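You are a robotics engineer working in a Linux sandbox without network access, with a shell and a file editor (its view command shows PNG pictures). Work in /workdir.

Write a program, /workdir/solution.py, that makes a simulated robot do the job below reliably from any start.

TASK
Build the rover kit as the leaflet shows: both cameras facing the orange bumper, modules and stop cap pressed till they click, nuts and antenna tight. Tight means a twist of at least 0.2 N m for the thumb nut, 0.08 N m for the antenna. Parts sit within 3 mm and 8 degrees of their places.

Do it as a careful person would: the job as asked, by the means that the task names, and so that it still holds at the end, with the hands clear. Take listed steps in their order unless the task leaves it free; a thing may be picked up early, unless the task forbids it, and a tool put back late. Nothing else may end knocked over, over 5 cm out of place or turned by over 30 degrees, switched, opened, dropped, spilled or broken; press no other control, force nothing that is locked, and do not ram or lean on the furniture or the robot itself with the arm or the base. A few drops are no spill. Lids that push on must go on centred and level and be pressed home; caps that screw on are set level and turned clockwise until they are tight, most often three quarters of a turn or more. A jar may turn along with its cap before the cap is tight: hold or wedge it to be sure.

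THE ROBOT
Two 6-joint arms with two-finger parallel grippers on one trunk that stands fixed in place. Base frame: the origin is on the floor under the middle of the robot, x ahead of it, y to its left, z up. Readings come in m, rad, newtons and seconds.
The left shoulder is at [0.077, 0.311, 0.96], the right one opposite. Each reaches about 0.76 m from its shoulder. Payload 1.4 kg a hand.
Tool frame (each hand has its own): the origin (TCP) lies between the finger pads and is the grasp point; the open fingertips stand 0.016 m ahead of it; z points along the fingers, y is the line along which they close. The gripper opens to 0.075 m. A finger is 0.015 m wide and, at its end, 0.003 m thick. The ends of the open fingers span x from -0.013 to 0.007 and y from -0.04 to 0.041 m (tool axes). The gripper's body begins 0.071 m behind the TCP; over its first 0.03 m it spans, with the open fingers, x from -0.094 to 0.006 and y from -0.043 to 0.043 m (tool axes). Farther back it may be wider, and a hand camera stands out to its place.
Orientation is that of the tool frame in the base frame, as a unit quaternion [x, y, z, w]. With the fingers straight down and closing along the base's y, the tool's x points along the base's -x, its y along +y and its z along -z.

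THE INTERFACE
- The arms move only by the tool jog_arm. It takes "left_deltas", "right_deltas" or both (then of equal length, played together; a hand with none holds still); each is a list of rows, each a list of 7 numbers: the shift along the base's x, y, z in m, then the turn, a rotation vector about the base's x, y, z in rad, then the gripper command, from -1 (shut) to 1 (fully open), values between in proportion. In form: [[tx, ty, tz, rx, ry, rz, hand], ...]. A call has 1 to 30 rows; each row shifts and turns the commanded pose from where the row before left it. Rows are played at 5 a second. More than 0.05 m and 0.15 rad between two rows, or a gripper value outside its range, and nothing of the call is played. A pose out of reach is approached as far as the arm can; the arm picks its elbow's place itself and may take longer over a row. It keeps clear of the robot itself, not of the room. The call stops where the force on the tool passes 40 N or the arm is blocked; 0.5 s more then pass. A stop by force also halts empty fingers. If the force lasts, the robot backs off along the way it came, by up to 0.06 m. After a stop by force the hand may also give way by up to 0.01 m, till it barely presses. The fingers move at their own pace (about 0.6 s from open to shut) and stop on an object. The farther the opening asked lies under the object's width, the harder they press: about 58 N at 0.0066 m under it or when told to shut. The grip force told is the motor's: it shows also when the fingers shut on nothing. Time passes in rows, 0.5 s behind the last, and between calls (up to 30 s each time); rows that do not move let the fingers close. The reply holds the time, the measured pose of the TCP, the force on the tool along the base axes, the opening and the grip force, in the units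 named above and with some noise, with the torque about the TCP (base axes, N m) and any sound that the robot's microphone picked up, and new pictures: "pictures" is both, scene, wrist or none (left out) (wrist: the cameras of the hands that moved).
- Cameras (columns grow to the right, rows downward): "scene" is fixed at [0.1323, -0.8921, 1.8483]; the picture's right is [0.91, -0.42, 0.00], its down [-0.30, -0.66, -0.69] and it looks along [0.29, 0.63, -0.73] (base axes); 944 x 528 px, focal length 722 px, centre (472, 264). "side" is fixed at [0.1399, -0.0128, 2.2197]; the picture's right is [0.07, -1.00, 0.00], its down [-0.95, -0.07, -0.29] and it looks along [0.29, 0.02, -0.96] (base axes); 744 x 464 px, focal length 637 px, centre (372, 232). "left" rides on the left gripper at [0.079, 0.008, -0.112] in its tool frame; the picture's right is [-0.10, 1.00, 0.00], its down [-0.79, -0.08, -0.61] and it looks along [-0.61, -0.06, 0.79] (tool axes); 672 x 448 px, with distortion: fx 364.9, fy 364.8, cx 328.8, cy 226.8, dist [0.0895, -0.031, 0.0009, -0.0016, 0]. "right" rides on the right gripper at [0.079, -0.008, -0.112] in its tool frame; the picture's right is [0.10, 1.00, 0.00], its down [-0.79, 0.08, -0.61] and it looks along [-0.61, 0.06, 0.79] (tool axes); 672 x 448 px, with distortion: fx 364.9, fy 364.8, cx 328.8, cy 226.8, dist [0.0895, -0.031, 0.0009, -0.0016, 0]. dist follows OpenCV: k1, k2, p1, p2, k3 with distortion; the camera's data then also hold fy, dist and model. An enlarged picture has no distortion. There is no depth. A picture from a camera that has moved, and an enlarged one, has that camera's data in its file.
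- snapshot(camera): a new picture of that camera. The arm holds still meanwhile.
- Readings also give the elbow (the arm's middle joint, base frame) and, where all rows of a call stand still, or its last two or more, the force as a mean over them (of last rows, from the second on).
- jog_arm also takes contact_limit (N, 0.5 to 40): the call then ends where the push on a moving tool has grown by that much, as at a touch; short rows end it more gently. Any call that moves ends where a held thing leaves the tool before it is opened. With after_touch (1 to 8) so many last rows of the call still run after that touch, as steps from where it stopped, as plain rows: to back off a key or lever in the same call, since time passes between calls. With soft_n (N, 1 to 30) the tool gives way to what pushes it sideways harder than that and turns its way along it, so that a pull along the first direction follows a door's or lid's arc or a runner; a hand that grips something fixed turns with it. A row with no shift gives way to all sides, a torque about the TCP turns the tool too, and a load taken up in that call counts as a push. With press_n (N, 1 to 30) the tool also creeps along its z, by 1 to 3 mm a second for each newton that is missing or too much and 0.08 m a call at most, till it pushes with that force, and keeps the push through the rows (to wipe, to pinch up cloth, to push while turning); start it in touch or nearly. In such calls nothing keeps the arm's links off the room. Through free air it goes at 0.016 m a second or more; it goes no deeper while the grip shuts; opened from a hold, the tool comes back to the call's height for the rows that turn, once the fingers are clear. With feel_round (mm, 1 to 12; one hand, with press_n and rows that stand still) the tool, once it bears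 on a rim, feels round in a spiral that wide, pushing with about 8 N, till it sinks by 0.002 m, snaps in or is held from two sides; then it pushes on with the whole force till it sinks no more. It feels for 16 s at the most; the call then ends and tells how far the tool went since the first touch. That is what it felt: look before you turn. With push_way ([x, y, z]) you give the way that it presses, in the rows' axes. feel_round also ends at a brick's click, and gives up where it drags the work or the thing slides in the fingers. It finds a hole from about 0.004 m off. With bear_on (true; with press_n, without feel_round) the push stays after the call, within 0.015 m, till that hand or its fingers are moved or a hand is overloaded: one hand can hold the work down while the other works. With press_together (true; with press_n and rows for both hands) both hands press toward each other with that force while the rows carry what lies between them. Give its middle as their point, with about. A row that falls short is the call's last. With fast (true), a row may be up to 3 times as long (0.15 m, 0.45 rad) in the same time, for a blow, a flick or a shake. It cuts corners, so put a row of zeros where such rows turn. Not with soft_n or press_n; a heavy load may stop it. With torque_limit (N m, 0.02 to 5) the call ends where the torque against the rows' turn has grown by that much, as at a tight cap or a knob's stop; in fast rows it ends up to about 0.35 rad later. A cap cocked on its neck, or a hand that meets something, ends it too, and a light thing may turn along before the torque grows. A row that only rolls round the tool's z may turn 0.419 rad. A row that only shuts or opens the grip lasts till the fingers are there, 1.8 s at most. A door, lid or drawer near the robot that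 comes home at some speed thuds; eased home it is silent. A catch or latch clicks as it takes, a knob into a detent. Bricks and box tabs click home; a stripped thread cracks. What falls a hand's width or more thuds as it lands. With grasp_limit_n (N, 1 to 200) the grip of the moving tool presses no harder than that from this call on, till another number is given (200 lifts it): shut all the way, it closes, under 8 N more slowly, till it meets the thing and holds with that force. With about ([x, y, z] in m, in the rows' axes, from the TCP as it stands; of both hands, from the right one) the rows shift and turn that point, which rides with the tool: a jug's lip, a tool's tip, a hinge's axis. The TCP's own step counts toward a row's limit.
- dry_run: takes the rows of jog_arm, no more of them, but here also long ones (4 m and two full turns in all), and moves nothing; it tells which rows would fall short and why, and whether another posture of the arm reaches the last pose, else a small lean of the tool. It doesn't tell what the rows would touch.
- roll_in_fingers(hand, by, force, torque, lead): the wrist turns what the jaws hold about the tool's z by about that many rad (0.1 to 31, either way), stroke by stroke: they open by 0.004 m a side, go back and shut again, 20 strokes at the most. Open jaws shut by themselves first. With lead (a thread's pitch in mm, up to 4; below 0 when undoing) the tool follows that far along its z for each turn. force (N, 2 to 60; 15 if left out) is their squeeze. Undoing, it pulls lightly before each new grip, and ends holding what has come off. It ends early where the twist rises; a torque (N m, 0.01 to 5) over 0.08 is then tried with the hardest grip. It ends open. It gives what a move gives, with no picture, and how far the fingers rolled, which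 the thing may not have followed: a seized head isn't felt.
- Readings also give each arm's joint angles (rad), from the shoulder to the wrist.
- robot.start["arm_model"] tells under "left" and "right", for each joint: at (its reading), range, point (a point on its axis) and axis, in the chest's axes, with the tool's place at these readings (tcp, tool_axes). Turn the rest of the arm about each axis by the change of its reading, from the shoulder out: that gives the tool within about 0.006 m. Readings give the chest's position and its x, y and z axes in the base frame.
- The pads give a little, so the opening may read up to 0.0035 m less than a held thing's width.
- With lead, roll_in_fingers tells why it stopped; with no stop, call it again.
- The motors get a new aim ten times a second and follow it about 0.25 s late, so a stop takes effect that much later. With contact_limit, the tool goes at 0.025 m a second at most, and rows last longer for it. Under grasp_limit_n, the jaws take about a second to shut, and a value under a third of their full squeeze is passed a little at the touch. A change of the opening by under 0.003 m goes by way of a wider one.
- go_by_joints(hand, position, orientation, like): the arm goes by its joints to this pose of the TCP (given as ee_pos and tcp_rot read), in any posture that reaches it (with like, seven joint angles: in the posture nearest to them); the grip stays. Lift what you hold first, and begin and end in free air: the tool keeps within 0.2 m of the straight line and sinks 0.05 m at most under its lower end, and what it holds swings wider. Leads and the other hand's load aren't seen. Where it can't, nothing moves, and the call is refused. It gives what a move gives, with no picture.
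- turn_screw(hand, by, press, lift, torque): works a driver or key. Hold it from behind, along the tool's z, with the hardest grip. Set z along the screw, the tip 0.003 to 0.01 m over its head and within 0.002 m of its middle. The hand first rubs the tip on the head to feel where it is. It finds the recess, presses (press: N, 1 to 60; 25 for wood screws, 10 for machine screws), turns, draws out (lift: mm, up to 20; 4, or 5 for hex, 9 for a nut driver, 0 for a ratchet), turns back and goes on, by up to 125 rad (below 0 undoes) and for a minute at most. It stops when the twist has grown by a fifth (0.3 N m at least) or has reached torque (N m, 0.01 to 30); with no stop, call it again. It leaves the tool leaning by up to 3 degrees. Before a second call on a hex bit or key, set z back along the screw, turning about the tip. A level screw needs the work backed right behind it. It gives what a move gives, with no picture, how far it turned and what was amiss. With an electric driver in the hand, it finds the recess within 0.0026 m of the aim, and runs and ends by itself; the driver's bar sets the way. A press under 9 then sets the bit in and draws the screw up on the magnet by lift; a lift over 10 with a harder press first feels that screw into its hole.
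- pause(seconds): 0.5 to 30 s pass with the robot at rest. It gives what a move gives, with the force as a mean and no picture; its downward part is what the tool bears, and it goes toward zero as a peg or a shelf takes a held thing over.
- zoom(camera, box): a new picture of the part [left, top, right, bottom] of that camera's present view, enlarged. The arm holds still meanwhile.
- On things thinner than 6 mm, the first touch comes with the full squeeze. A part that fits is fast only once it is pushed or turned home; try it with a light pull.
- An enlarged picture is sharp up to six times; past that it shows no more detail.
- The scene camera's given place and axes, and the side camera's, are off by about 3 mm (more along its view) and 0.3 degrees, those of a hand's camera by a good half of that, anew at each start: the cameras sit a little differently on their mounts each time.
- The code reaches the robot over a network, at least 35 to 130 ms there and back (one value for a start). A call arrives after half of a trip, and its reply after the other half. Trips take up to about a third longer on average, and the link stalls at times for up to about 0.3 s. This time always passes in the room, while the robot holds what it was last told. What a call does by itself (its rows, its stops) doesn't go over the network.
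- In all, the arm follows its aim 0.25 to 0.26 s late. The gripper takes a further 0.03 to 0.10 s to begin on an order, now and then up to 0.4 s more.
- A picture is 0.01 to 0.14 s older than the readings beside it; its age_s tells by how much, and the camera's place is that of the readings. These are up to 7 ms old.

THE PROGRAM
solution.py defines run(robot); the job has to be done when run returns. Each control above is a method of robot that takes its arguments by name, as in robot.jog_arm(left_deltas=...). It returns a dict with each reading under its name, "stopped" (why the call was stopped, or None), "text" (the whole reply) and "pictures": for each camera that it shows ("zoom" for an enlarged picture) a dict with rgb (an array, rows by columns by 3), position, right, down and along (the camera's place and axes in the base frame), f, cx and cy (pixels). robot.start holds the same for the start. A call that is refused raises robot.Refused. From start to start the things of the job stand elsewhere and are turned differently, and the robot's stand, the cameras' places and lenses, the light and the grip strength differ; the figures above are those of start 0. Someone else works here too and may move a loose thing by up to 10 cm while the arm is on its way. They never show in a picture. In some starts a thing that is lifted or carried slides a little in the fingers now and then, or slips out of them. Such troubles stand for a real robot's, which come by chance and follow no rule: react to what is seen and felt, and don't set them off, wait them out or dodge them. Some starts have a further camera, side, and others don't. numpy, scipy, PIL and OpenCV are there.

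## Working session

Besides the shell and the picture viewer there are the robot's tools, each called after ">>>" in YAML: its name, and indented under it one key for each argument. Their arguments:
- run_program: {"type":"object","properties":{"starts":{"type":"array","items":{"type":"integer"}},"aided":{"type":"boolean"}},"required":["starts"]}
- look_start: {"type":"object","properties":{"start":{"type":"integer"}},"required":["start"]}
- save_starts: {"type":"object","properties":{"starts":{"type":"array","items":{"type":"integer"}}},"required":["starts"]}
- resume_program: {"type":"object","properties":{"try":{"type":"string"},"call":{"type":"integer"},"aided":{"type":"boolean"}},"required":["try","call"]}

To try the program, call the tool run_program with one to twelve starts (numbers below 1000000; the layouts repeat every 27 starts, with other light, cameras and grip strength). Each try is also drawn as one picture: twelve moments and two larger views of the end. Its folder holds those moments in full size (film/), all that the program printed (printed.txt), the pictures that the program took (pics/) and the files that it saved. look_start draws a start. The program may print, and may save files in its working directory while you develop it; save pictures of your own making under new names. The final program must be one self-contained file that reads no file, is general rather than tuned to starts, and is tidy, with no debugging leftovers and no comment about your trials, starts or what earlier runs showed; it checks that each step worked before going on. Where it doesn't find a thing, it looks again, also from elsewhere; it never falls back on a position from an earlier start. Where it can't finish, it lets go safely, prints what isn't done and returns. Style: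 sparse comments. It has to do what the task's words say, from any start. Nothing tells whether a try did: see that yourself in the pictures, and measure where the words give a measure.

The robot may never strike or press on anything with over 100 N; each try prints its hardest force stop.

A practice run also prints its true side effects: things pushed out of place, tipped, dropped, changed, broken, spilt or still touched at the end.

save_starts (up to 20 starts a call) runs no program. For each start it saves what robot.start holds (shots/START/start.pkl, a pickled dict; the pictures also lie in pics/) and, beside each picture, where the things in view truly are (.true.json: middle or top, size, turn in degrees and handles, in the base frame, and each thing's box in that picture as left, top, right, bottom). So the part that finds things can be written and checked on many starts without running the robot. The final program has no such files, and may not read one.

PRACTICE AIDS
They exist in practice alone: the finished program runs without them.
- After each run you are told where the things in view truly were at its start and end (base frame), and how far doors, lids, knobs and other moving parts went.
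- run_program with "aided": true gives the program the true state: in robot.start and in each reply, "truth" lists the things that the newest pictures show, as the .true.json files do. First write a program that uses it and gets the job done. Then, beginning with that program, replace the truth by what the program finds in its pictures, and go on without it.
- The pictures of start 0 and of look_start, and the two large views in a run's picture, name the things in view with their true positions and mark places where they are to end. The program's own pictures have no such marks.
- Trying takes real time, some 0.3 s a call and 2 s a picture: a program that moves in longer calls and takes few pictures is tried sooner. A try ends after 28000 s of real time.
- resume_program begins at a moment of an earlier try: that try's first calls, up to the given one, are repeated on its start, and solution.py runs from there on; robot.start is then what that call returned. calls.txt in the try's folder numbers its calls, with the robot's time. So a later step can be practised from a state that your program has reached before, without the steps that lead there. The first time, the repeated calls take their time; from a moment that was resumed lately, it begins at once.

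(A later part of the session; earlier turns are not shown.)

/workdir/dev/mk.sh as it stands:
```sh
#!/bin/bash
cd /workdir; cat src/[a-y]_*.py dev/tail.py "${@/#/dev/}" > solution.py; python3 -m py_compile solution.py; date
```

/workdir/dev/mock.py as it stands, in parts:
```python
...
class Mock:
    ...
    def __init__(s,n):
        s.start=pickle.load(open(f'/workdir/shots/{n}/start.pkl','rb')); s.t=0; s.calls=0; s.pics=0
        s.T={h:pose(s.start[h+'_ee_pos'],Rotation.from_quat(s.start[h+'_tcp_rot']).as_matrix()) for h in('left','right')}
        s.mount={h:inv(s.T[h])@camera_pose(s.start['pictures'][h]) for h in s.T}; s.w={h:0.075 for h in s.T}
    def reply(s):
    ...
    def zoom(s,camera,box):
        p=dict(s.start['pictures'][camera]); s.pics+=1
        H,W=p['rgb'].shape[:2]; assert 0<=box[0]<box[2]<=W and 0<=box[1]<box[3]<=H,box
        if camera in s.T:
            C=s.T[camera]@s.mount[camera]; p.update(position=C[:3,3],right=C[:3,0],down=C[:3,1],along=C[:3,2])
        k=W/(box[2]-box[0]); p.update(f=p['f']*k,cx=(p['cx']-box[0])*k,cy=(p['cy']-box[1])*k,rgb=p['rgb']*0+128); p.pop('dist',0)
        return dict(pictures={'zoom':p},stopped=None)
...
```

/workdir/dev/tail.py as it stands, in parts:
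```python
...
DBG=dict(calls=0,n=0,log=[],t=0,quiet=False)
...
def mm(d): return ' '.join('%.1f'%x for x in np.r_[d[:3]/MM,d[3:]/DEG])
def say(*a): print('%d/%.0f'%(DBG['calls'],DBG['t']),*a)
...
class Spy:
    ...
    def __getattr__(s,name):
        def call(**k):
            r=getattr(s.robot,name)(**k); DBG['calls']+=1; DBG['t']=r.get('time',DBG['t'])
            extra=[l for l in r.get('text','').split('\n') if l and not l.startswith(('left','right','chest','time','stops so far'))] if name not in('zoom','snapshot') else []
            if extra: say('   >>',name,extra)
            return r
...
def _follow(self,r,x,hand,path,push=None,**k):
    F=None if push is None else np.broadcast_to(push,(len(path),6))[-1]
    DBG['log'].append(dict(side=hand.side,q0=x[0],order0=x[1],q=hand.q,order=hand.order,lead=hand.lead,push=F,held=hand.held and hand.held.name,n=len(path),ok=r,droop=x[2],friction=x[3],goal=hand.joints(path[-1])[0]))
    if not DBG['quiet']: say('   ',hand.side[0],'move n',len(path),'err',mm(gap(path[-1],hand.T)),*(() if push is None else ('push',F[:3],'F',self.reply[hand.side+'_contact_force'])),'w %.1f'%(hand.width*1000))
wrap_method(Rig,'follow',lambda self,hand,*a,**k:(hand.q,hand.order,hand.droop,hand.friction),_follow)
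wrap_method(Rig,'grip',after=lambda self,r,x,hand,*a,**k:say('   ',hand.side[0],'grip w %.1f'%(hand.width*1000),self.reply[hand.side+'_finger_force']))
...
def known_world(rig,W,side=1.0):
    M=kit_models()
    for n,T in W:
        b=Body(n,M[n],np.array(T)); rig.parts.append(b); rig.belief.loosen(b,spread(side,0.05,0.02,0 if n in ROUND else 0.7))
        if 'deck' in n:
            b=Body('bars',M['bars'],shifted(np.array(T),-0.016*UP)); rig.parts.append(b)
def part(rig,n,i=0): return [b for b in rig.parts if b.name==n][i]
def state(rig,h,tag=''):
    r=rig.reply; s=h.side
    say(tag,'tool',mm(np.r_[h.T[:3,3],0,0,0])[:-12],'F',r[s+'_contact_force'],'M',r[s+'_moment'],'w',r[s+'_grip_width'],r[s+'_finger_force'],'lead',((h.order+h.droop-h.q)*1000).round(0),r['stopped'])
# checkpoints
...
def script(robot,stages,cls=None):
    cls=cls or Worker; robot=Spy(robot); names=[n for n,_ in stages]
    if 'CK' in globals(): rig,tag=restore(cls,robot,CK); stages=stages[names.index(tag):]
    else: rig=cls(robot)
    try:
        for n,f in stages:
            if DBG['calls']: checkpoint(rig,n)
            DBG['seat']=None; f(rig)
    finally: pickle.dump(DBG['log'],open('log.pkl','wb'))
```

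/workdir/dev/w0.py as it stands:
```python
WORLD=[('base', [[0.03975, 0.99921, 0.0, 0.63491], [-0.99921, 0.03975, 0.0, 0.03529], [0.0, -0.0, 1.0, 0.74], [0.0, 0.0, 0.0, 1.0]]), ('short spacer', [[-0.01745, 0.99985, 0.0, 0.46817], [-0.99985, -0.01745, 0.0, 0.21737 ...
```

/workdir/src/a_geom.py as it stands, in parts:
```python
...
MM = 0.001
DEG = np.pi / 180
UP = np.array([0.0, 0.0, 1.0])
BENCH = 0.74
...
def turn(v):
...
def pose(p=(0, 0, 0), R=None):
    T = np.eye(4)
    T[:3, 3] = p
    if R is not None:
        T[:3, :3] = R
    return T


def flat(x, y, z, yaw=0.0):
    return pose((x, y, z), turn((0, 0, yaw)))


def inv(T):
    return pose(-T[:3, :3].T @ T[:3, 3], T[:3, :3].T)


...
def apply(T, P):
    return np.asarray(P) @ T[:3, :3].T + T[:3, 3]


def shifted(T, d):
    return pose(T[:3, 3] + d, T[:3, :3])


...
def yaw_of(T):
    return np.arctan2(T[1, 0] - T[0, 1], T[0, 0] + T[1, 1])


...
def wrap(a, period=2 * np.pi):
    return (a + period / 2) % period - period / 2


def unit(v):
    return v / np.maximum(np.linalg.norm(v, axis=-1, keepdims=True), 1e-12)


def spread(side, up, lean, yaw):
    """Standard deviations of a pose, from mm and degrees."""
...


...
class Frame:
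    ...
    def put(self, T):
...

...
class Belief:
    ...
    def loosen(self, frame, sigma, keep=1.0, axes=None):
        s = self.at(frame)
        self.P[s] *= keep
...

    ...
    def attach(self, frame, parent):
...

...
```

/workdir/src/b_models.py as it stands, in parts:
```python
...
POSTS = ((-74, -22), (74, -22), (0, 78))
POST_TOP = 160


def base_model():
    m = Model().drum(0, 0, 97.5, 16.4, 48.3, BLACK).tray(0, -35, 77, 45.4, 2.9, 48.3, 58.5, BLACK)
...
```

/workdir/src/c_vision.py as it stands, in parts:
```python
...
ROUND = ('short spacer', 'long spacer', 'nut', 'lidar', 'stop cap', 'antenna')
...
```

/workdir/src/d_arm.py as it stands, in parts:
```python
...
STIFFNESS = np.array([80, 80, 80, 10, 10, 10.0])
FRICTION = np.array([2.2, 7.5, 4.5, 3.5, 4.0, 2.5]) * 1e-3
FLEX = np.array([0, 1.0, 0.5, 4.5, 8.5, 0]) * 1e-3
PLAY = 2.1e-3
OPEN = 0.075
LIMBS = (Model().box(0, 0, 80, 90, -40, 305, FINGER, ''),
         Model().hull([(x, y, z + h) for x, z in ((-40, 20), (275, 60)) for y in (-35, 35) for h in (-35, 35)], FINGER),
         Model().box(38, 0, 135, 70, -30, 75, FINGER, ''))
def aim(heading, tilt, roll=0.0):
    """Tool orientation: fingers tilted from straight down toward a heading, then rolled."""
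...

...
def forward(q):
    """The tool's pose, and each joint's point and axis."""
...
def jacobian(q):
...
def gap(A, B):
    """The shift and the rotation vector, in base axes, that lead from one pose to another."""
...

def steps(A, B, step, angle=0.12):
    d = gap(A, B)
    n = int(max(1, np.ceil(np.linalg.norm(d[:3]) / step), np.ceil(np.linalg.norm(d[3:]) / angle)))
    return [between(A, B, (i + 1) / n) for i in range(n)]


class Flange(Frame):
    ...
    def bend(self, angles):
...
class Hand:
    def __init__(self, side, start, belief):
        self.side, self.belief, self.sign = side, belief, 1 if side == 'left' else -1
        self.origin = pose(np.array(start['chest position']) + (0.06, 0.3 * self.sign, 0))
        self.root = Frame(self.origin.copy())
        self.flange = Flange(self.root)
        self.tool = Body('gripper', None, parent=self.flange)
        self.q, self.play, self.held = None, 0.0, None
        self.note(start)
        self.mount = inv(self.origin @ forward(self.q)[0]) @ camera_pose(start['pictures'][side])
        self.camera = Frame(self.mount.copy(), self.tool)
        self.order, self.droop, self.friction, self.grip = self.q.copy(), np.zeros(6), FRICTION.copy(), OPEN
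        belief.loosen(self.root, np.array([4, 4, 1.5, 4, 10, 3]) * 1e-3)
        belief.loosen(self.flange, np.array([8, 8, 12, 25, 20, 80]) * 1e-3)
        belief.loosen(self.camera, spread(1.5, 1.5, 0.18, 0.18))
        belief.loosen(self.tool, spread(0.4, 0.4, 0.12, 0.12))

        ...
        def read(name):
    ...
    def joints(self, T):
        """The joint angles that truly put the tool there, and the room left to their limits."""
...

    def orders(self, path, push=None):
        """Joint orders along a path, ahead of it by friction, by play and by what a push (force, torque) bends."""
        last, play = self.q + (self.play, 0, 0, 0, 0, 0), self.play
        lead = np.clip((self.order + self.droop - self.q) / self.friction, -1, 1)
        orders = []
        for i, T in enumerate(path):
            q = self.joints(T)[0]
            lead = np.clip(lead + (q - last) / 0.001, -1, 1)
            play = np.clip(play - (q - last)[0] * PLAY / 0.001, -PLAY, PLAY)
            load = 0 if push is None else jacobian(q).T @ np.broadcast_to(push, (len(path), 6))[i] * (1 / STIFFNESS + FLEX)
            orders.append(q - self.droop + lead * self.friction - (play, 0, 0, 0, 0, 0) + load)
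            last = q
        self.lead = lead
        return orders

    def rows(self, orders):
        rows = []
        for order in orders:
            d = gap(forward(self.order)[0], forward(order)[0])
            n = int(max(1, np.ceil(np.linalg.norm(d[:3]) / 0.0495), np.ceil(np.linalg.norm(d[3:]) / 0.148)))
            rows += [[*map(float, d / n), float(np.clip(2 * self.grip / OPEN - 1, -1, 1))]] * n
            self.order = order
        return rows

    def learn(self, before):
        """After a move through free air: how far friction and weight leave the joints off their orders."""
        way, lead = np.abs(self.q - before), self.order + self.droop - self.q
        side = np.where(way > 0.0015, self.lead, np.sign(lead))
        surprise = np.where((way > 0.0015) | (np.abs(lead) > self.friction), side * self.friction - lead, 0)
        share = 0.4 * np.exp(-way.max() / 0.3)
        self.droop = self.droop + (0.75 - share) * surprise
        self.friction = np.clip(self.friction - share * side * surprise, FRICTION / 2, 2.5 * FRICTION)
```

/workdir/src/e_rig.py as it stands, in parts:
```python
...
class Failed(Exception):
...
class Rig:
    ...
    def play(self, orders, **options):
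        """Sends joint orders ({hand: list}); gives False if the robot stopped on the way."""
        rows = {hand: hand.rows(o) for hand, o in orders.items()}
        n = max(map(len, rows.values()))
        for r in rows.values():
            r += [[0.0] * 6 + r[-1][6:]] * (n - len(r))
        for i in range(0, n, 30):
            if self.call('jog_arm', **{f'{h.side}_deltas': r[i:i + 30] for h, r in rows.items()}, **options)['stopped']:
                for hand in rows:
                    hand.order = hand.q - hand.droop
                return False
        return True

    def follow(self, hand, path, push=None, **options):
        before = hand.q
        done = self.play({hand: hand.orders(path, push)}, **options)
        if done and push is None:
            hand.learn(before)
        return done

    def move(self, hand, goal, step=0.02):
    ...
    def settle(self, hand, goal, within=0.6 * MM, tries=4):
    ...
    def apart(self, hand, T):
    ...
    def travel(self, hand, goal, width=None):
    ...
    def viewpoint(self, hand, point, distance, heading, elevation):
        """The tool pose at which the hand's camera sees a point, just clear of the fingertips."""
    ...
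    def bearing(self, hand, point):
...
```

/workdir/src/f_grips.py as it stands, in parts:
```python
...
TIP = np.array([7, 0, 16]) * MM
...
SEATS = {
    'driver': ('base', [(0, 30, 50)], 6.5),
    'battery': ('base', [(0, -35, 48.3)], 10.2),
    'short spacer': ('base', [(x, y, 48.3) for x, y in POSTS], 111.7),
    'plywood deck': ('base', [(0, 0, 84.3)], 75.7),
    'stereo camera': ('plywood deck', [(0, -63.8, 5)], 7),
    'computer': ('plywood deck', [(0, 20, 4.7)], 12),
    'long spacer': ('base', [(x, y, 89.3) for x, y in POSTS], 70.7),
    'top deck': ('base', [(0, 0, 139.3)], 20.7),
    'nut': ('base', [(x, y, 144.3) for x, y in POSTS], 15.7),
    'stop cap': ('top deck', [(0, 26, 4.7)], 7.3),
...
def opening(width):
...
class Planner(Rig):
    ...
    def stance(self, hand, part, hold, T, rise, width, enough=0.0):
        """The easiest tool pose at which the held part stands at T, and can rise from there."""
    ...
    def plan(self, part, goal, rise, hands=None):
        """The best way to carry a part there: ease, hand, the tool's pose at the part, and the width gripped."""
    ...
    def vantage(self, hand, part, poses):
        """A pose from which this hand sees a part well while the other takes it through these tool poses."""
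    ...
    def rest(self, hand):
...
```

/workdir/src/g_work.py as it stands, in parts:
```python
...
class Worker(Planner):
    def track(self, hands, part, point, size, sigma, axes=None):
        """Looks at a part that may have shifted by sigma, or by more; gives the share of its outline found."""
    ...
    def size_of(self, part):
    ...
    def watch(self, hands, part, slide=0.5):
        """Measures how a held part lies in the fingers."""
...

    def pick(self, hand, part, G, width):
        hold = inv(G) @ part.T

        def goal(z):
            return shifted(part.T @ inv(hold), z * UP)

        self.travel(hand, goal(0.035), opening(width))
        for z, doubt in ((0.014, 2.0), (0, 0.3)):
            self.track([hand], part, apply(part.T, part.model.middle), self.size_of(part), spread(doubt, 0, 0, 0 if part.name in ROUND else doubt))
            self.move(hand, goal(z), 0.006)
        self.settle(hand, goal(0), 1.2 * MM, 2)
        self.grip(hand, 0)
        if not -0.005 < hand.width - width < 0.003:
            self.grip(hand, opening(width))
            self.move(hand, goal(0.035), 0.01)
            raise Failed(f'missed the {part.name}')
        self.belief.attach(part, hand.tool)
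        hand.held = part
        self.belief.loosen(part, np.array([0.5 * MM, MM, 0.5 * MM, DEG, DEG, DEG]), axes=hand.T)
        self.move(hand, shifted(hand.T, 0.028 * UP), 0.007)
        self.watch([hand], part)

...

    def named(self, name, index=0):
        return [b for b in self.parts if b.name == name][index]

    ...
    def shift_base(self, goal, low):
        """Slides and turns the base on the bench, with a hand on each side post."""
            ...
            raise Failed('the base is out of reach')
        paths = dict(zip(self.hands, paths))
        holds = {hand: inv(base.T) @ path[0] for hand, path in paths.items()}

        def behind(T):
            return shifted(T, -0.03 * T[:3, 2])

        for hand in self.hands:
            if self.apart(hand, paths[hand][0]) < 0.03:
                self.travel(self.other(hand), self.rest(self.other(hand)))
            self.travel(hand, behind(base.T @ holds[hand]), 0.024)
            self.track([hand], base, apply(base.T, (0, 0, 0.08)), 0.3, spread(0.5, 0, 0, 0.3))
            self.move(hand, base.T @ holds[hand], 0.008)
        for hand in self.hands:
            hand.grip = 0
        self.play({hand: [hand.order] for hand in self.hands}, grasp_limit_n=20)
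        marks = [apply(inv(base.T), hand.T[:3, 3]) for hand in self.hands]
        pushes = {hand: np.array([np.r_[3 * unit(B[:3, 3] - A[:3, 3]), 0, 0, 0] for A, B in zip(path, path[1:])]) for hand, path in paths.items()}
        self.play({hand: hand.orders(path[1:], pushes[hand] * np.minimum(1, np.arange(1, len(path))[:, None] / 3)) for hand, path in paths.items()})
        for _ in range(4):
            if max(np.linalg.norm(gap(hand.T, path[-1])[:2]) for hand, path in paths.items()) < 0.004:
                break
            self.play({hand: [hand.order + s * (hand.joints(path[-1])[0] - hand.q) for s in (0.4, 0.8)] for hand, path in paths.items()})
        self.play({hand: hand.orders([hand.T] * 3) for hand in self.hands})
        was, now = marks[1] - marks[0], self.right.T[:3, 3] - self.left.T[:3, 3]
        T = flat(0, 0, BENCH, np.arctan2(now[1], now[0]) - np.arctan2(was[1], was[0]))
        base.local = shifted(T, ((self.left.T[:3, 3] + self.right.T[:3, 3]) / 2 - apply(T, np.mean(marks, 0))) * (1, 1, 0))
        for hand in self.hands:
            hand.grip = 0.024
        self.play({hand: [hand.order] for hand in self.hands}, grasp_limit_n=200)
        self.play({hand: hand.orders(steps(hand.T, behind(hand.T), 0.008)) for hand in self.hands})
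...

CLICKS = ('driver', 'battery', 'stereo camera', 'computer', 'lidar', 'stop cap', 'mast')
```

View /tmp/m.png

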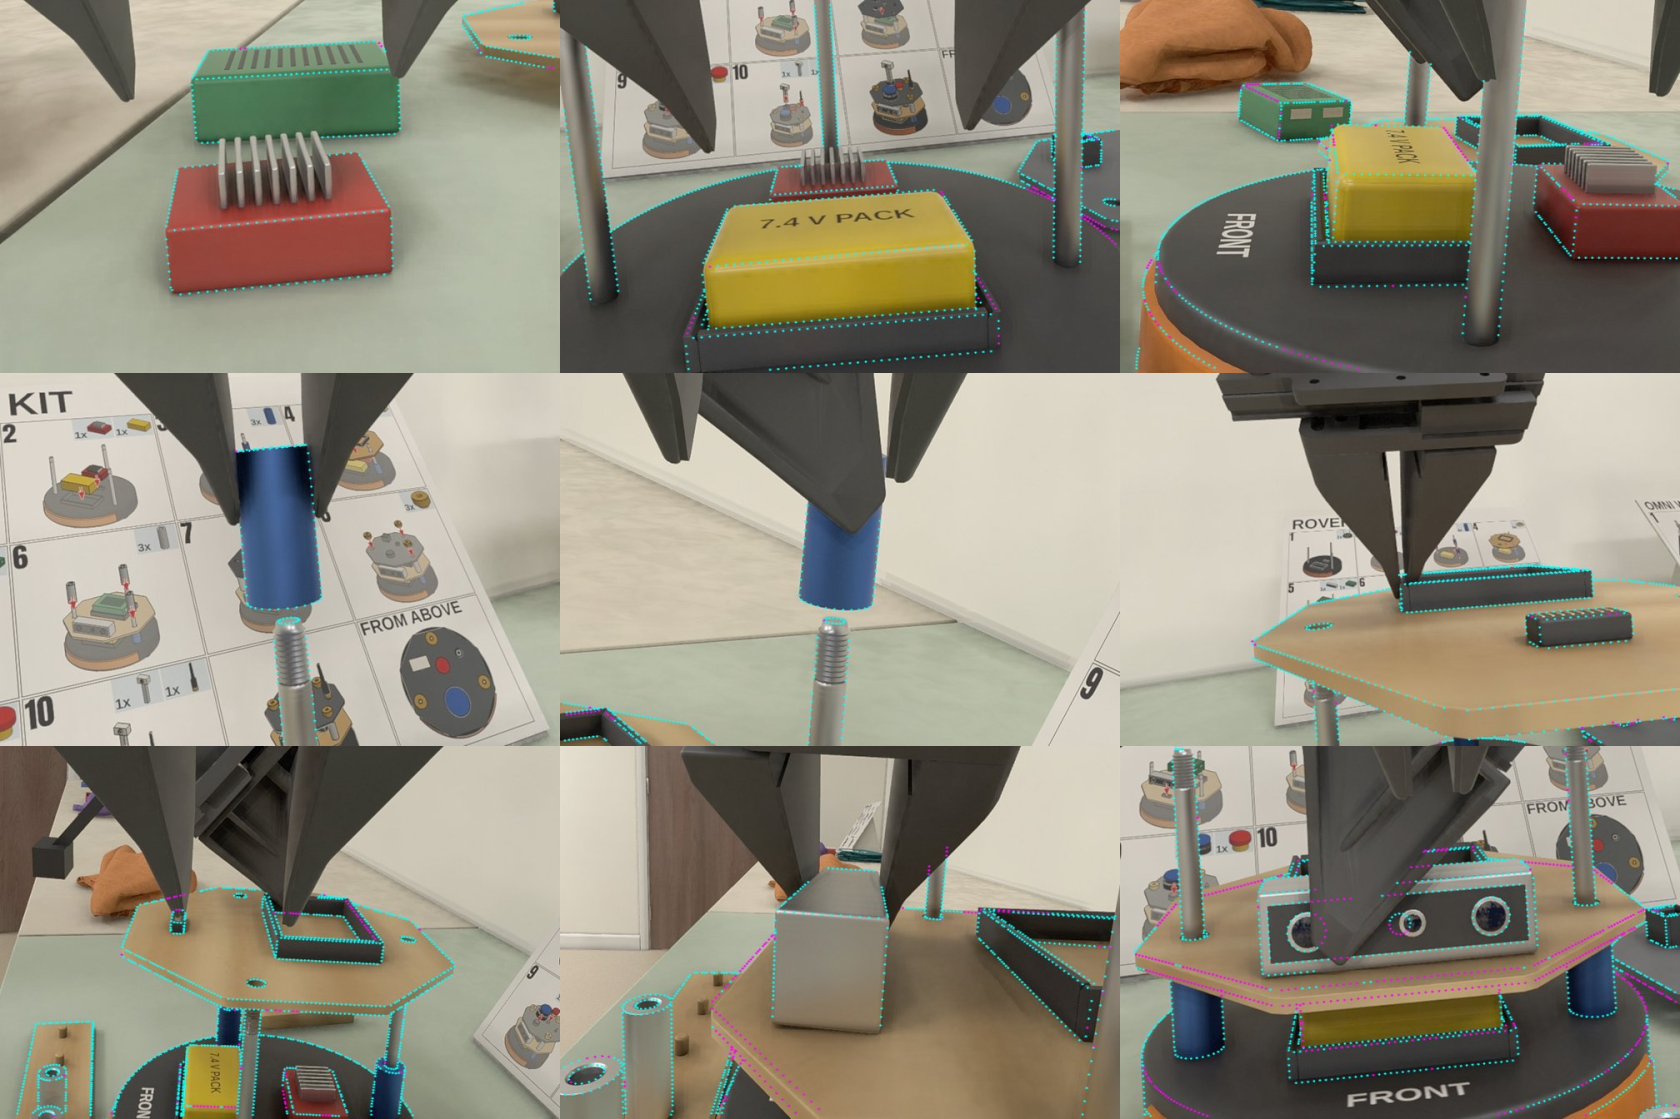

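```bash
cd /workdir; python3 - <<'E'
p='src/d_arm.py'; s=open(p).read()
s=s.replace("FRICTION = np.array([2.2, 7.5, 4.5, 3.5, 4.0, 2.5]) * 1e-3","FRICTION = np.array([2.0, 7.2, 4.5, 4.4, 3.2, 3.0]) * 1e-3")
s=s.replace("self.order, self.droop, self.friction, self.grip = self.q.copy(), np.zeros(6), FRICTION.copy(), OPEN","self.grip = OPEN\n        self.stopped()")
s=s.replace('''def steps(A, B''','''def displaced(T, d):
    return pose(T[:3, 3] + d[:3], turn(d[3:]) @ T[:3, :3])


def steps(A, B''')
i=s.index("    def orders(self")
s=s[:i]+'''    def orders(self, path, push=None):
        """Poses to command along a path, ahead of it by friction, by play and by what loads (force, torque) bend."""
        last, play, orders = self.q + (self.play, 0, 0, 0, 0, 0), self.play, []
        for T, load in zip(path, np.broadcast_to(0.0 if push is None else push, (len(path), 6))):
            q = self.joints(T)[0]
            if self.held:
                weight = 9.81 * MASS[self.held.name] * UP
                load = load + np.r_[weight, np.cross(apply(T @ self.held.local, self.held.model.middle) - T[:3, 3], weight)]
            self.lead = np.clip(self.lead + (q - last) / 0.001, -1, 1)
            play = np.clip(play - (q - last)[0] * PLAY / 0.001, -PLAY, PLAY)
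            self.aimed, last = q - (play, 0, 0, 0, 0, 0), q
            orders.append(displaced(forward(self.aimed + self.lead * FRICTION + jacobian(q).T @ load / STIFFNESS)[0], -self.offset))
        return orders

    def rows(self, orders):
        rows = []
        for order in orders:
            d = gap(self.order, order)
            n = int(max(1, np.ceil(np.linalg.norm(d[:3]) / 0.0495), np.ceil(np.linalg.norm(d[3:]) / 0.148)))
            rows += [[*map(float, d / n), float(np.clip(2 * self.grip / OPEN - 1, -1, 1))]] * n
            self.order = order
        return rows

    def learn(self):
        """After a move through free air: how far the tool comes to rest off its orders."""
        miss = gap(forward(self.aimed)[0], forward(self.q)[0])
        self.offset = np.clip(self.offset + 0.45 * miss, -MOST_OFF, MOST_OFF)

    def stopped(self):
        self.order, self.offset, self.lead = forward(self.q)[0], np.zeros(6), np.zeros(6)
'''
s=s.replace("OPEN = 0.075\n","OPEN = 0.075\nMOST_OFF = spread(8, 12, 1.5, 1.5)\n")
open(p,'w').write(s)

p='src/b_models.py'; s=open(p).read()
s=s.replace("POST_TOP = 160\n","""POST_TOP = 160
MASS = {'driver': 0.035, 'battery': 0.105, 'short spacer': 0.012, 'plywood deck': 0.135, 'stereo camera': 0.075, 'computer': 0.08,
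        'long spacer': 0.02, 'top deck': 0.17, 'nut': 0.03, 'stop cap': 0.01, 'lidar': 0.08, 'antenna': 0.015, 'mast': 0.03}
""")
open(p,'w').write(s)

p='src/e_rig.py'; s=open(p).read()
s=s.replace("                    hand.order = hand.q - hand.droop\n","                    hand.stopped()\n")
s=s.replace("        before = hand.q\n        done","        done").replace("hand.learn(before)","hand.learn()")
s=s.replace("Sends joint orders","Sends orders")
open(p,'w').write(s)

p='src/f_grips.py'; s=open(p).read()
s=s.replace("(0, -35, 48.3)], 10.2","(0, -35, 50)], 8.5").replace("48.3) for x, y in POSTS], 111.7","50) for x, y in POSTS], 110").replace("84.3)], 75.7","86)], 74").replace("89.3) for x, y in POSTS], 70.7","91) for x, y in POSTS], 69")
s=s.replace("139.3)], 20.7","141)], 19").replace("144.3) for x, y in POSTS], 15.7","146) for x, y in POSTS], 14").replace("4.7)]","5)]")
open(p,'w').write(s)

p='src/g_work.py'; s=open(p).read()
i=s.index("    def pick(self"); j=s.index("    def named(")
s=s[:i]+'''    def sight(self, hands, part, doubt):
        """Measures where a part lies on the bench."""
        sigma = spread(doubt, 0, 0, 0 if part.name in ROUND else doubt)
        return self.track(hands, part, apply(part.T, part.model.middle), self.size_of(part), sigma)

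    def pick(self, hand, part, G, width):
        hold = inv(G) @ part.T

        def goal(z):
            return shifted(part.T @ inv(hold), z * UP)

        self.make_way(hand, goal(0.02))
        self.travel(hand, goal(0.03), opening(width))
        self.sight([hand], part, 2.0)
        self.move(hand, goal(0.015), 0.008)
        self.settle(hand, goal(0.015), 1.5 * MM, 2)
        self.move(hand, goal(0), 0.006)
        self.settle(hand, goal(0), 1.5 * MM, 2)
        self.grip(hand, 0)
        if not -0.005 < hand.width - width < 0.003:
            self.grip(hand, opening(width))
            self.move(hand, goal(0.035), 0.01)
            raise Failed(f'missed the {part.name}')
        self.belief.attach(part, hand.tool)
        hand.held = part
        self.belief.loosen(part, np.array([0.7 * MM, MM, 0.7 * MM, DEG, DEG, DEG]), axes=hand.T)
        self.move(hand, shifted(hand.T, 0.028 * UP), 0.008)

    def make_way(self, hand, T):
        if self.apart(hand, T) < 0.04:
            self.travel(self.other(hand), self.rest(self.other(hand)))

    def release(self, hand, host):
        self.belief.attach(hand.held, host)
        hand.held = None
        self.relax(hand)
        self.grip(hand, min(OPEN, hand.width + (0.009 if hand.width > 0.005 else 0.005)))

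    def off(self, part, seat):
        """How far a part's foot lies from a seat, in base axes."""
        return gap(seat.T, part.T)

    def over(self, part, seat, height):
        return shifted(seat.T, height * UP) @ inv(part.local)

    def astray(self, part, seat):
        d = self.off(part, seat)
        return np.linalg.norm(d[:2]) + abs(d[5]) * part.model.radius * 0.6 * (part.name not in ROUND) + 0.015 * np.linalg.norm(d[3:5])

    def align(self, hand, part, seat, height, eyes):
        """Brings the held part over its seat by sight, coming down to this height."""
        for look in range(4):
            before = self.off(part, seat)
            self.watch(eyes, part, 0.2 if look else 1.0)
            if look and np.linalg.norm((self.off(part, seat) - before)[:2]) < 1.5 * MM:
                break
            self.move(hand, self.over(part, seat, height + 0.003), 0.005)
        for _ in range(3):
            if self.astray(part, seat) < 0.8 * MM:
                break
            self.move(hand, self.over(part, seat, height), 0.005)

    def wiggle(self, hand, goal, radius, force):
        """Comes down to a pose with a light push, and circles there."""
        down = steps(hand.T, goal, 0.003)
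        circle = [np.array([np.cos(a), np.sin(a), 0]) for a in np.linspace(0, 2 * np.pi, 8)] + [np.zeros(3)]
        pushes = [-force * UP * (i + 1) / len(down) for i in range(len(down))] + [0.2 * radius * c - force * UP for c in circle]
        return self.follow(hand, down + [shifted(goal, radius * MM * c) for c in circle], np.pad(pushes, ((0, 0), (0, 3))))

    def relax(self, hand):
        self.follow(hand, [hand.T] * 2, np.zeros(6))

    def enter(self, hand, part, seat, entry, eyes):
        """Gets the held part started on its seat."""
        for attempt in range(3):
            self.align(hand, part, seat, entry + 0.003, eyes)
            for radius in (1.3, 2.0, 3.0):
                self.wiggle(hand, self.over(part, seat, max(0, entry - 0.008)), radius, 0.6 + radius / 2)
                if radius > 1.5 or self.off(part, seat)[2] > entry - 0.0045:
                    self.watch(eyes, part, 0.5)
                if self.off(part, seat)[2] < entry - 0.003:
                    return
            self.relax(hand)
            self.move(hand, self.over(part, seat, entry + 0.012), 0.005)
        raise Failed(f'the {part.name} does not go on')

    def press(self, hand, part, seat):
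        """Pushes the held part home, harder if it should click and has not."""
        goal = self.over(part, seat, 0)
        path = steps(hand.T, goal, 0.008)
        self.follow(hand, path + [goal] * 2, np.outer([0] * len(path) + [1, 2], (0, 0, -1, 0, 0, 0)))
        for force in (4, 7):
            if part.name in CLICKS and 'snap' not in self.heard:
                self.follow(hand, [goal] * 3, np.array([0, 0, -force, 0, 0, 0]))

    def carry(self, hand, part, seat, entry):
        """Takes the held part to just over its seat, with the other hand looking on."""
        G = self.stance(hand, part, part.local, seat.T, entry + 0.008, hand.width + 3 * MM, -9)[1]
        if part.name in ROUND:
            seat.put(pose(seat.T[:3, 3], turn(UP * wrap(yaw_of(G @ part.local) - yaw_of(seat.T))) @ seat.T[:3, :3]))
        poses = [shifted(G, z * UP) for z in (0, entry / 2, entry + 0.02, entry)]
        other = self.other(hand)
        V = self.vantage(other, part, poses)
        if np.abs(gap(other.T, V)).max() > 0.005:
            self.travel(other, V)
        self.travel(hand, poses[2])

    def seat(self, name, index):
        host, places, entry = SEATS[name]
        return Frame(pose(np.array(places[index]) * MM), self.named(host)), entry * MM

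    def mount(self, part, index=0):
        seat, entry = self.seat(part.name, index)
        ease, hand, G, width = self.plan(part, seat.T, entry + 0.008)
        if hand is None:
            raise Failed(f'the {part.name} is out of reach')
        self.pick(hand, part, G, width)
        self.carry(hand, part, seat, entry)
        eyes, self.heard = [hand, self.other(hand)], ''
        self.enter(hand, part, seat, entry, eyes)
        self.press(hand, part, seat)
        self.release(hand, seat.parent)
        self.move(hand, shifted(hand.T, 0.025 * UP), 0.008)
        self.track(eyes, part, apply(part.T, part.model.middle), self.size_of(part), spread(1, 1.5, 1, 0 if part.name in ROUND else 1))
        return hand, seat

    def drag(self, hand, part, goal):
        """Slides a flat part over the bench under two fingertips."""
        def path_for(tilt, swing):
            top = part.model.corners[:, 2].max()
            heading = self.bearing(hand, part.T[:3, 3]) + swing
            R = aim(heading, tilt)
            grip = inv(part.T) @ pose(apply(part.T, top * UP) - R @ TIP, R)
            return [T @ grip for T in [part.T] + steps(part.T, goal, 0.012, 0.08)]

        def ease(way):
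            return min(self.ease(hand, shifted(T, z * UP), 0.045, part) for T in path_for(*way)[::4] for z in (0.005, 0.03))

        way = max(((t * DEG, s * DEG) for t in (40, 48, 56, 62) for s in (-20, -10, 0)), key=ease)
        self.travel(hand, shifted(path_for(*way)[0], 0.025 * UP), 0.045)
        self.sight([hand], part, 2.0)
        path, hold = path_for(*way), part.T
        self.move(hand, shifted(path[0], 0.003 * UP), 0.008)
        self.follow(hand, [path[0]] * 3, np.outer((1, 3, 4), (0, 0, -1, 0, 0, 0)))
        hold = inv(hand.T) @ hold
        self.follow(hand, path, np.r_[2.5 * unit(path[-1][:3, 3] - path[0][:3, 3]) - 4 * UP, 0, 0, 0])
        self.relax(hand)
        T = hand.T @ hold
        part.local = flat(*T[:2, 3], BENCH, yaw_of(T))
        self.move(hand, shifted(hand.T, 0.04 * UP), 0.01)
        self.track([hand], part, part.T[:3, 3], 0.2, spread(4, 0, 0, 8))

'''+s[j:]
s=s.replace("[hand.order + s * (hand.joints(path[-1])[0] - hand.q) for s in (0.4, 0.8)]","[displaced(hand.order, s * gap(hand.T, path[-1])) for s in (0.45, 0.9)]")
s=s.replace("""            if self.apart(hand, paths[hand][0]) < 0.03:
                self.travel(self.other(hand), self.rest(self.other(hand)))
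""","""            if hand is self.left:
                self.make_way(hand, paths[hand][0])
""")
s=s.replace("CLICKS = ('driver', 'battery', 'stereo camera', 'computer', 'lidar', 'stop cap', 'mast')","CLICKS = ('driver', 'stereo camera', 'lidar', 'stop cap', 'mast')")
open(p,'w').write(s)

p='dev/tail.py'; s=open(p).read()
s=s.replace("""dict(side=hand.side,q0=x[0],order0=x[1],q=hand.q,order=hand.order,lead=hand.lead,push=F,held=hand.held and hand.held.name,n=len(path),ok=r,droop=x[2],friction=x[3],goal=hand.joints(path[-1])[0])""","""dict(side=hand.side,q0=x[0],order0=x[1],q=hand.q,order=hand.order,lead=hand.lead,push=F,held=hand.held and hand.held.name,n=len(path),ok=r,offset=x[2],aimed=hand.aimed)""")
s=s.replace("(hand.q,hand.order,hand.droop,hand.friction)","(hand.q,hand.order,hand.offset)")
s=s.replace("'lead',((h.order+h.droop-h.q)*1000).round(0)","'lead',mm(gap(forward(h.q)[0],h.order))")
s=s.replace("            r=getattr(s.robot,name)(**k); DBG['calls']+=1;","            t0=time.time(); r=getattr(s.robot,name)(**k); W=DBG.setdefault('wall',{}); W[name]=W.get(name,0)+time.time()-t0; DBG['calls']+=1;")
s=s.replace("    finally: pickle.dump(DBG['log'],open('log.pkl','wb'))","    except Failed as e: say('FAILED',e)\n    finally: pickle.dump(DBG['log'],open('log.pkl','wb')); say('wall',{k:round(v) for k,v in DBG.get('wall',{}).items()},'cpu %.0f'%time.process_time()); print('\\n'*1400)")
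s=s.replace("print('\\n'*1400)","print(' '*1500)")
open(p,'w').write(s)
import pickle,numpy as np
o='WORLDS={\n'
for k in (0,3,7):
    exec(open(f'dev/w{k}.py').read()); st=pickle.load(open(f'shots/{k}/start.pkl','rb'))
    o+='%r:%r,\n'%(tuple(float(x) for x in st['pictures']['scene']['position']),WORLD)
open('dev/ws.py','w').write(o+'}\n')
E
cat > dev/e9.py <<'E'
def calibrate(rig):
    known_world(rig,min(WORLDS.items(),key=lambda kv:np.linalg.norm(np.array(kv[0])-rig.robot.start['pictures']['scene']['position']))[1]); c=part(rig,'base').T[:3,3]+0.05*UP
    for h in rig.hands:
        for p,d,el,sw in ((np.array([0.56,0.28*h.sign,0.75]),0.3,50,0),(c,0.34,25,40)):
            rig.travel(h,rig.viewpoint(h,p,d,rig.bearing(h,p)-h.sign*sw*DEG,el*DEG)); rig.look([h.side],p,1.0)
def shift(dl,low):
    def f(rig):
        goal=flat(part(rig,'rack').T[0,3]+0.137,0.04,BENCH,(dl-90)*DEG); rig.shift_base(goal,low); say('base off',mm(gap(goal,part(rig,'base').T)))
    return f
def mount(n,i=0,j=None): return lambda rig:rig.mount(part(rig,n,i),i if j is None else j)
def drag(rig):
    b=part(rig,'computer'); goal=flat(0.50,0.36,BENCH,min(yaw_of(b.T)+50*DEG,-35*DEG)); rig.drag(rig.left,b,goal); say('dragged off',mm(gap(goal,b.T)))
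def hard(rig):
    b=part(rig,'computer'); L=rig.left; rig.grip(L,0.02); G=shifted(L.T,-0.004*UP)
    rig.move(L,G,0.004); state(rig,L,'on top')
    rig.play({L:[L.order]*10},press_n=15,push_way=[0,0,-1]); state(rig,L,'press 15')
    rig.play({L:[L.order]*10},press_n=15,push_way=[0,0,-1]); state(rig,L,'press 15')
    rig.play({L:[L.order]*2}); state(rig,L,'after'); rig.move(L,shifted(G,0.03*UP),0.01)
def nut0(rig):
    b=part(rig,'nut',0); seat,entry=rig.seat('nut',1); R=rig.right
    e,h,G,w=rig.plan(b,seat.T,entry+0.008,[R]); rig.pick(R,b,G,w); rig.carry(R,b,seat,entry)
    rig.align(R,b,seat,entry+0.003,rig.hands)
STAGES=[('cal',calibrate),('shift1',shift(-12,75)),('driver',mount('driver')),('battery',mount('battery')),
  ('s0',mount('short spacer',0,2)),('s1',mount('short spacer',1,1)),('s2',mount('short spacer',2,0)),('ply',mount('plywood deck')),('stereo',mount('stereo camera')),('shift2',shift(38,110)),
  ('drag',drag),('computer',mount('computer')),('l0',mount('long spacer',0,2)),('l1',mount('long spacer',1,1)),('l2',mount('long spacer',2,0)),('top',mount('top deck')),('nut0',nut0),('end',lambda r:0)]
def run(robot): script(robot,STAGES)
E
dev/mk.sh ws.py e9.py; for s in 0 3; do python3 dev/mock.py $s 2>&1 | grep "PLAN\|sim\|rror\|FAIL\|route\|off\b\|File" | grep -v track > /tmp/o$s & done; wait;  python3 dev/mock.py 7 2>&1 | grep "PLAN\|sim\|rror\|FAIL\|route\|off\b\|File" | grep -v track; cat /tmp/o0 /tmp/o3
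```

```text
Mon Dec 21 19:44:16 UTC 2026
23/25 base off 0.4 0.1 0.0 0.0 0.0 -0.1
23/25 PLAN driver 1.00 left tilt 44 head 27 0.2s
52/54 PLAN battery 1.00 left tilt 44 head 17 0.2s
76/75 PLAN short spacer 0.69 left tilt 55 head -13 0.9s
103/102 PLAN short spacer 0.81 left tilt 44 head -19 1.4s
130/129 PLAN short spacer 0.81 left tilt 44 head -24 1.0s
154/152 PLAN plywood deck 0.33 left tilt 52 head -4 0.4s
180/177 PLAN stereo camera 1.00 right tilt 44 head 75 0.3s
225/228 base off -1.3 -0.9 0.0 0.0 0.0 -0.0
233/240 dragged off -24.8 10.1 0.0 0.0 0.0 -1.7
233/240 PLAN computer 0.93 left tilt 40 head -62 0.3s
260/268 PLAN long spacer 0.80 left tilt 48 head -29 0.5s
287/294 PLAN long spacer 0.81 right tilt 44 head 15 0.7s
314/321 PLAN long spacer 0.81 left tilt 44 head -38 1.4s
339/351 PLAN top deck 1.00 right tilt 44 head 10 0.3s
366/378 PLAN nut 1.00 right tilt 44 head -1 0.2s
sim 397.89999999999924 calls 283 pics 103 cpu 65.52009296417236
23/25 base off 0.4 0.3 0.0 0.0 0.0 -0.2
23/25 PLAN driver 1.00 left tilt 44 head 18 0.2s
50/52 PLAN battery 1.00 left tilt 44 head -4 0.2s
74/75 PLAN short spacer 0.69 left tilt 55 head -11 0.8s
101/101 PLAN short spacer 0.81 left tilt 44 head -17 1.3s
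128/129 PLAN short spacer 0.81 left tilt 44 head -23 0.9s
155/155 PLAN plywood deck 0.33 left tilt 52 head 3 0.5s
181/179 PLAN stereo camera 1.00 right tilt 44 head 67 0.4s
192/190     route right 0.018 4 4.3s
226/230 base off -1.6 -1.0 0.0 0.0 0.0 0.2
234/241 dragged off -22.7 6.6 0.0 0.0 0.0 -2.0
234/241 PLAN computer 0.96 left tilt 40 head -37 0.2s
261/268 PLAN long spacer 0.80 left tilt 48 head -28 0.5s
289/299 PLAN long spacer 0.79 right tilt 48 head 16 1.1s
317/331 PLAN long spacer 0.81 left tilt 44 head -25 1.4s
344/362 PLAN top deck 1.00 right tilt 44 head 1 0.3s
371/388 PLAN nut 1.00 right tilt 44 head -4 0.2s
sim 407.79999999999933 calls 288 pics 103 cpu 74.60284209251404
23/24 base off 0.5 0.2 0.0 0.0 0.0 -0.1
23/24 PLAN driver 1.00 left tilt 44 head 15 0.2s
50/50 PLAN battery 1.00 left tilt 44 head -14 0.2s
74/73 PLAN short spacer 0.70 right tilt 66 head 17 0.9s
75/76     route right 0.018 3 4.9s
84/91     route right 0.018 None 2.8s
100/110 PLAN short spacer 0.81 left tilt 44 head -16 1.3s
127/138 PLAN short spacer 0.81 left tilt 44 head -21 0.9s
154/164 PLAN plywood deck 0.33 left tilt 52 head 1 0.4s
180/189 PLAN stereo camera 0.83 right tilt 40 head 95 0.6s
225/240 base off -1.0 -0.7 0.0 0.0 0.0 -0.6
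233/251 dragged off -23.7 6.2 0.0 0.0 0.0 -1.7
233/251 PLAN computer 0.96 left tilt 40 head -37 0.3s
244/263     route left 0.018 None 10.3s
260/279 PLAN long spacer 0.78 left tilt 48 head -26 0.5s
288/311 PLAN long spacer 0.78 right tilt 48 head 17 1.0s
316/343 PLAN long spacer 0.81 left tilt 44 head -23 1.4s
344/375 PLAN top deck 1.00 right tilt 44 head 3 0.3s
371/402 PLAN nut 0.98 right tilt 44 head 2 0.2s
sim 420.7999999999992 calls 288 pics 103 cpu 97.57803201675415
```

```bash
cd /workdir; ls; wc -l src/*.py dev/*.py solution.py; cat dev/e9.py
```

```text
__pycache__
dev
pics
runs
shots
solution.py
src
start0
   353 src/a_geom.py
    80 src/b_models.py
   299 src/c_vision.py
   191 src/d_arm.py
   166 src/e_rig.py
   125 src/f_grips.py
   244 src/g_work.py
    14 dev/an3.py
    20 dev/an5.py
    15 dev/an6.py
    27 dev/an7.py
    11 dev/an8.py
    51 dev/base0.py
    62 dev/bundle.py
    25 dev/dv.py
    28 dev/e1.py
    19 dev/e2.py
    27 dev/e3.py
    25 dev/e4.py
    19 dev/e5.py
    31 dev/e6.py
    44 dev/e7.py
    13 dev/e8.py
    26 dev/e9.py
    47 dev/kin0.py
    24 dev/kin1.py
    42 dev/mock.py
     8 dev/mont.py
    13 dev/t1.py
     8 dev/t10.py
    19 dev/t11.py
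    34 dev/t12.py
     6 dev/t13.py
    29 dev/t14.py
     6 dev/t15.py
    27 dev/t2.py
    12 dev/t3.py
    43 dev/t4.py
    31 dev/t5.py
    21 dev/t6.py
     8 dev/t7.py
    15 dev/t8.py
    11 dev/t9.py
   101 dev/tail.py
     1 dev/w0.py
     1 dev/w3.py
     1 dev/w7.py
     5 dev/ws.py
  1590 solution.py
  4018 total
def calibrate(rig):
    known_world(rig,min(WORLDS.items(),key=lambda kv:np.linalg.norm(np.array(kv[0])-rig.robot.start['pictures']['scene']['position']))[1]); c=part(rig,'base').T[:3,3]+0.05*UP
    for h in rig.hands:
        for p,d,el,sw in ((np.array([0.56,0.28*h.sign,0.75]),0.3,50,0),(c,0.34,25,40)):
            rig.travel(h,rig.viewpoint(h,p,d,rig.bearing(h,p)-h.sign*sw*DEG,el*DEG)); rig.look([h.side],p,1.0)
def shift(dl,low):
    def f(rig):
        goal=flat(part(rig,'rack').T[0,3]+0.137,0.04,BENCH,(dl-90)*DEG); rig.shift_base(goal,low); say('base off',mm(gap(goal,part(rig,'base').T)))
    return f
def mount(n,i=0,j=None): return lambda rig:rig.mount(part(rig,n,i),i if j is None else j)
def drag(rig):
    b=part(rig,'computer'); goal=flat(0.50,0.36,BENCH,min(yaw_of(b.T)+50*DEG,-35*DEG)); rig.drag(rig.left,b,goal); say('dragged off',mm(gap(goal,b.T)))
def hard(rig):
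    b=part(rig,'computer'); L=rig.left; rig.grip(L,0.02); G=shifted(L.T,-0.004*UP)
    rig.move(L,G,0.004); state(rig,L,'on top')
    rig.play({L:[L.order]*10},press_n=15,push_way=[0,0,-1]); state(rig,L,'press 15')
    rig.play({L:[L.order]*10},press_n=15,push_way=[0,0,-1]); state(rig,L,'press 15')
    rig.play({L:[L.order]*2}); state(rig,L,'after'); rig.move(L,shifted(G,0.03*UP),0.01)
def nut0(rig):
    b=part(rig,'nut',0); seat,entry=rig.seat('nut',1); R=rig.right
    e,h,G,w=rig.plan(b,seat.T,entry+0.008,[R]); rig.pick(R,b,G,w); rig.carry(R,b,seat,entry)
    rig.align(R,b,seat,entry+0.003,rig.hands)
STAGES=[('cal',calibrate),('shift1',shift(-12,75)),('driver',mount('driver')),('battery',mount('battery')),
  ('s0',mount('short spacer',0,2)),('s1',mount('short spacer',1,1)),('s2',mount('short spacer',2,0)),('ply',mount('plywood deck')),('stereo',mount('stereo camera')),('shift2',shift(38,110)),
  ('drag',drag),('computer',mount('computer')),('l0',mount('long spacer',0,2)),('l1',mount('long spacer',1,1)),('l2',mount('long spacer',2,0)),('top',mount('top deck')),('nut0',nut0),('end',lambda r:0)]
def run(robot): script(robot,STAGES)
```

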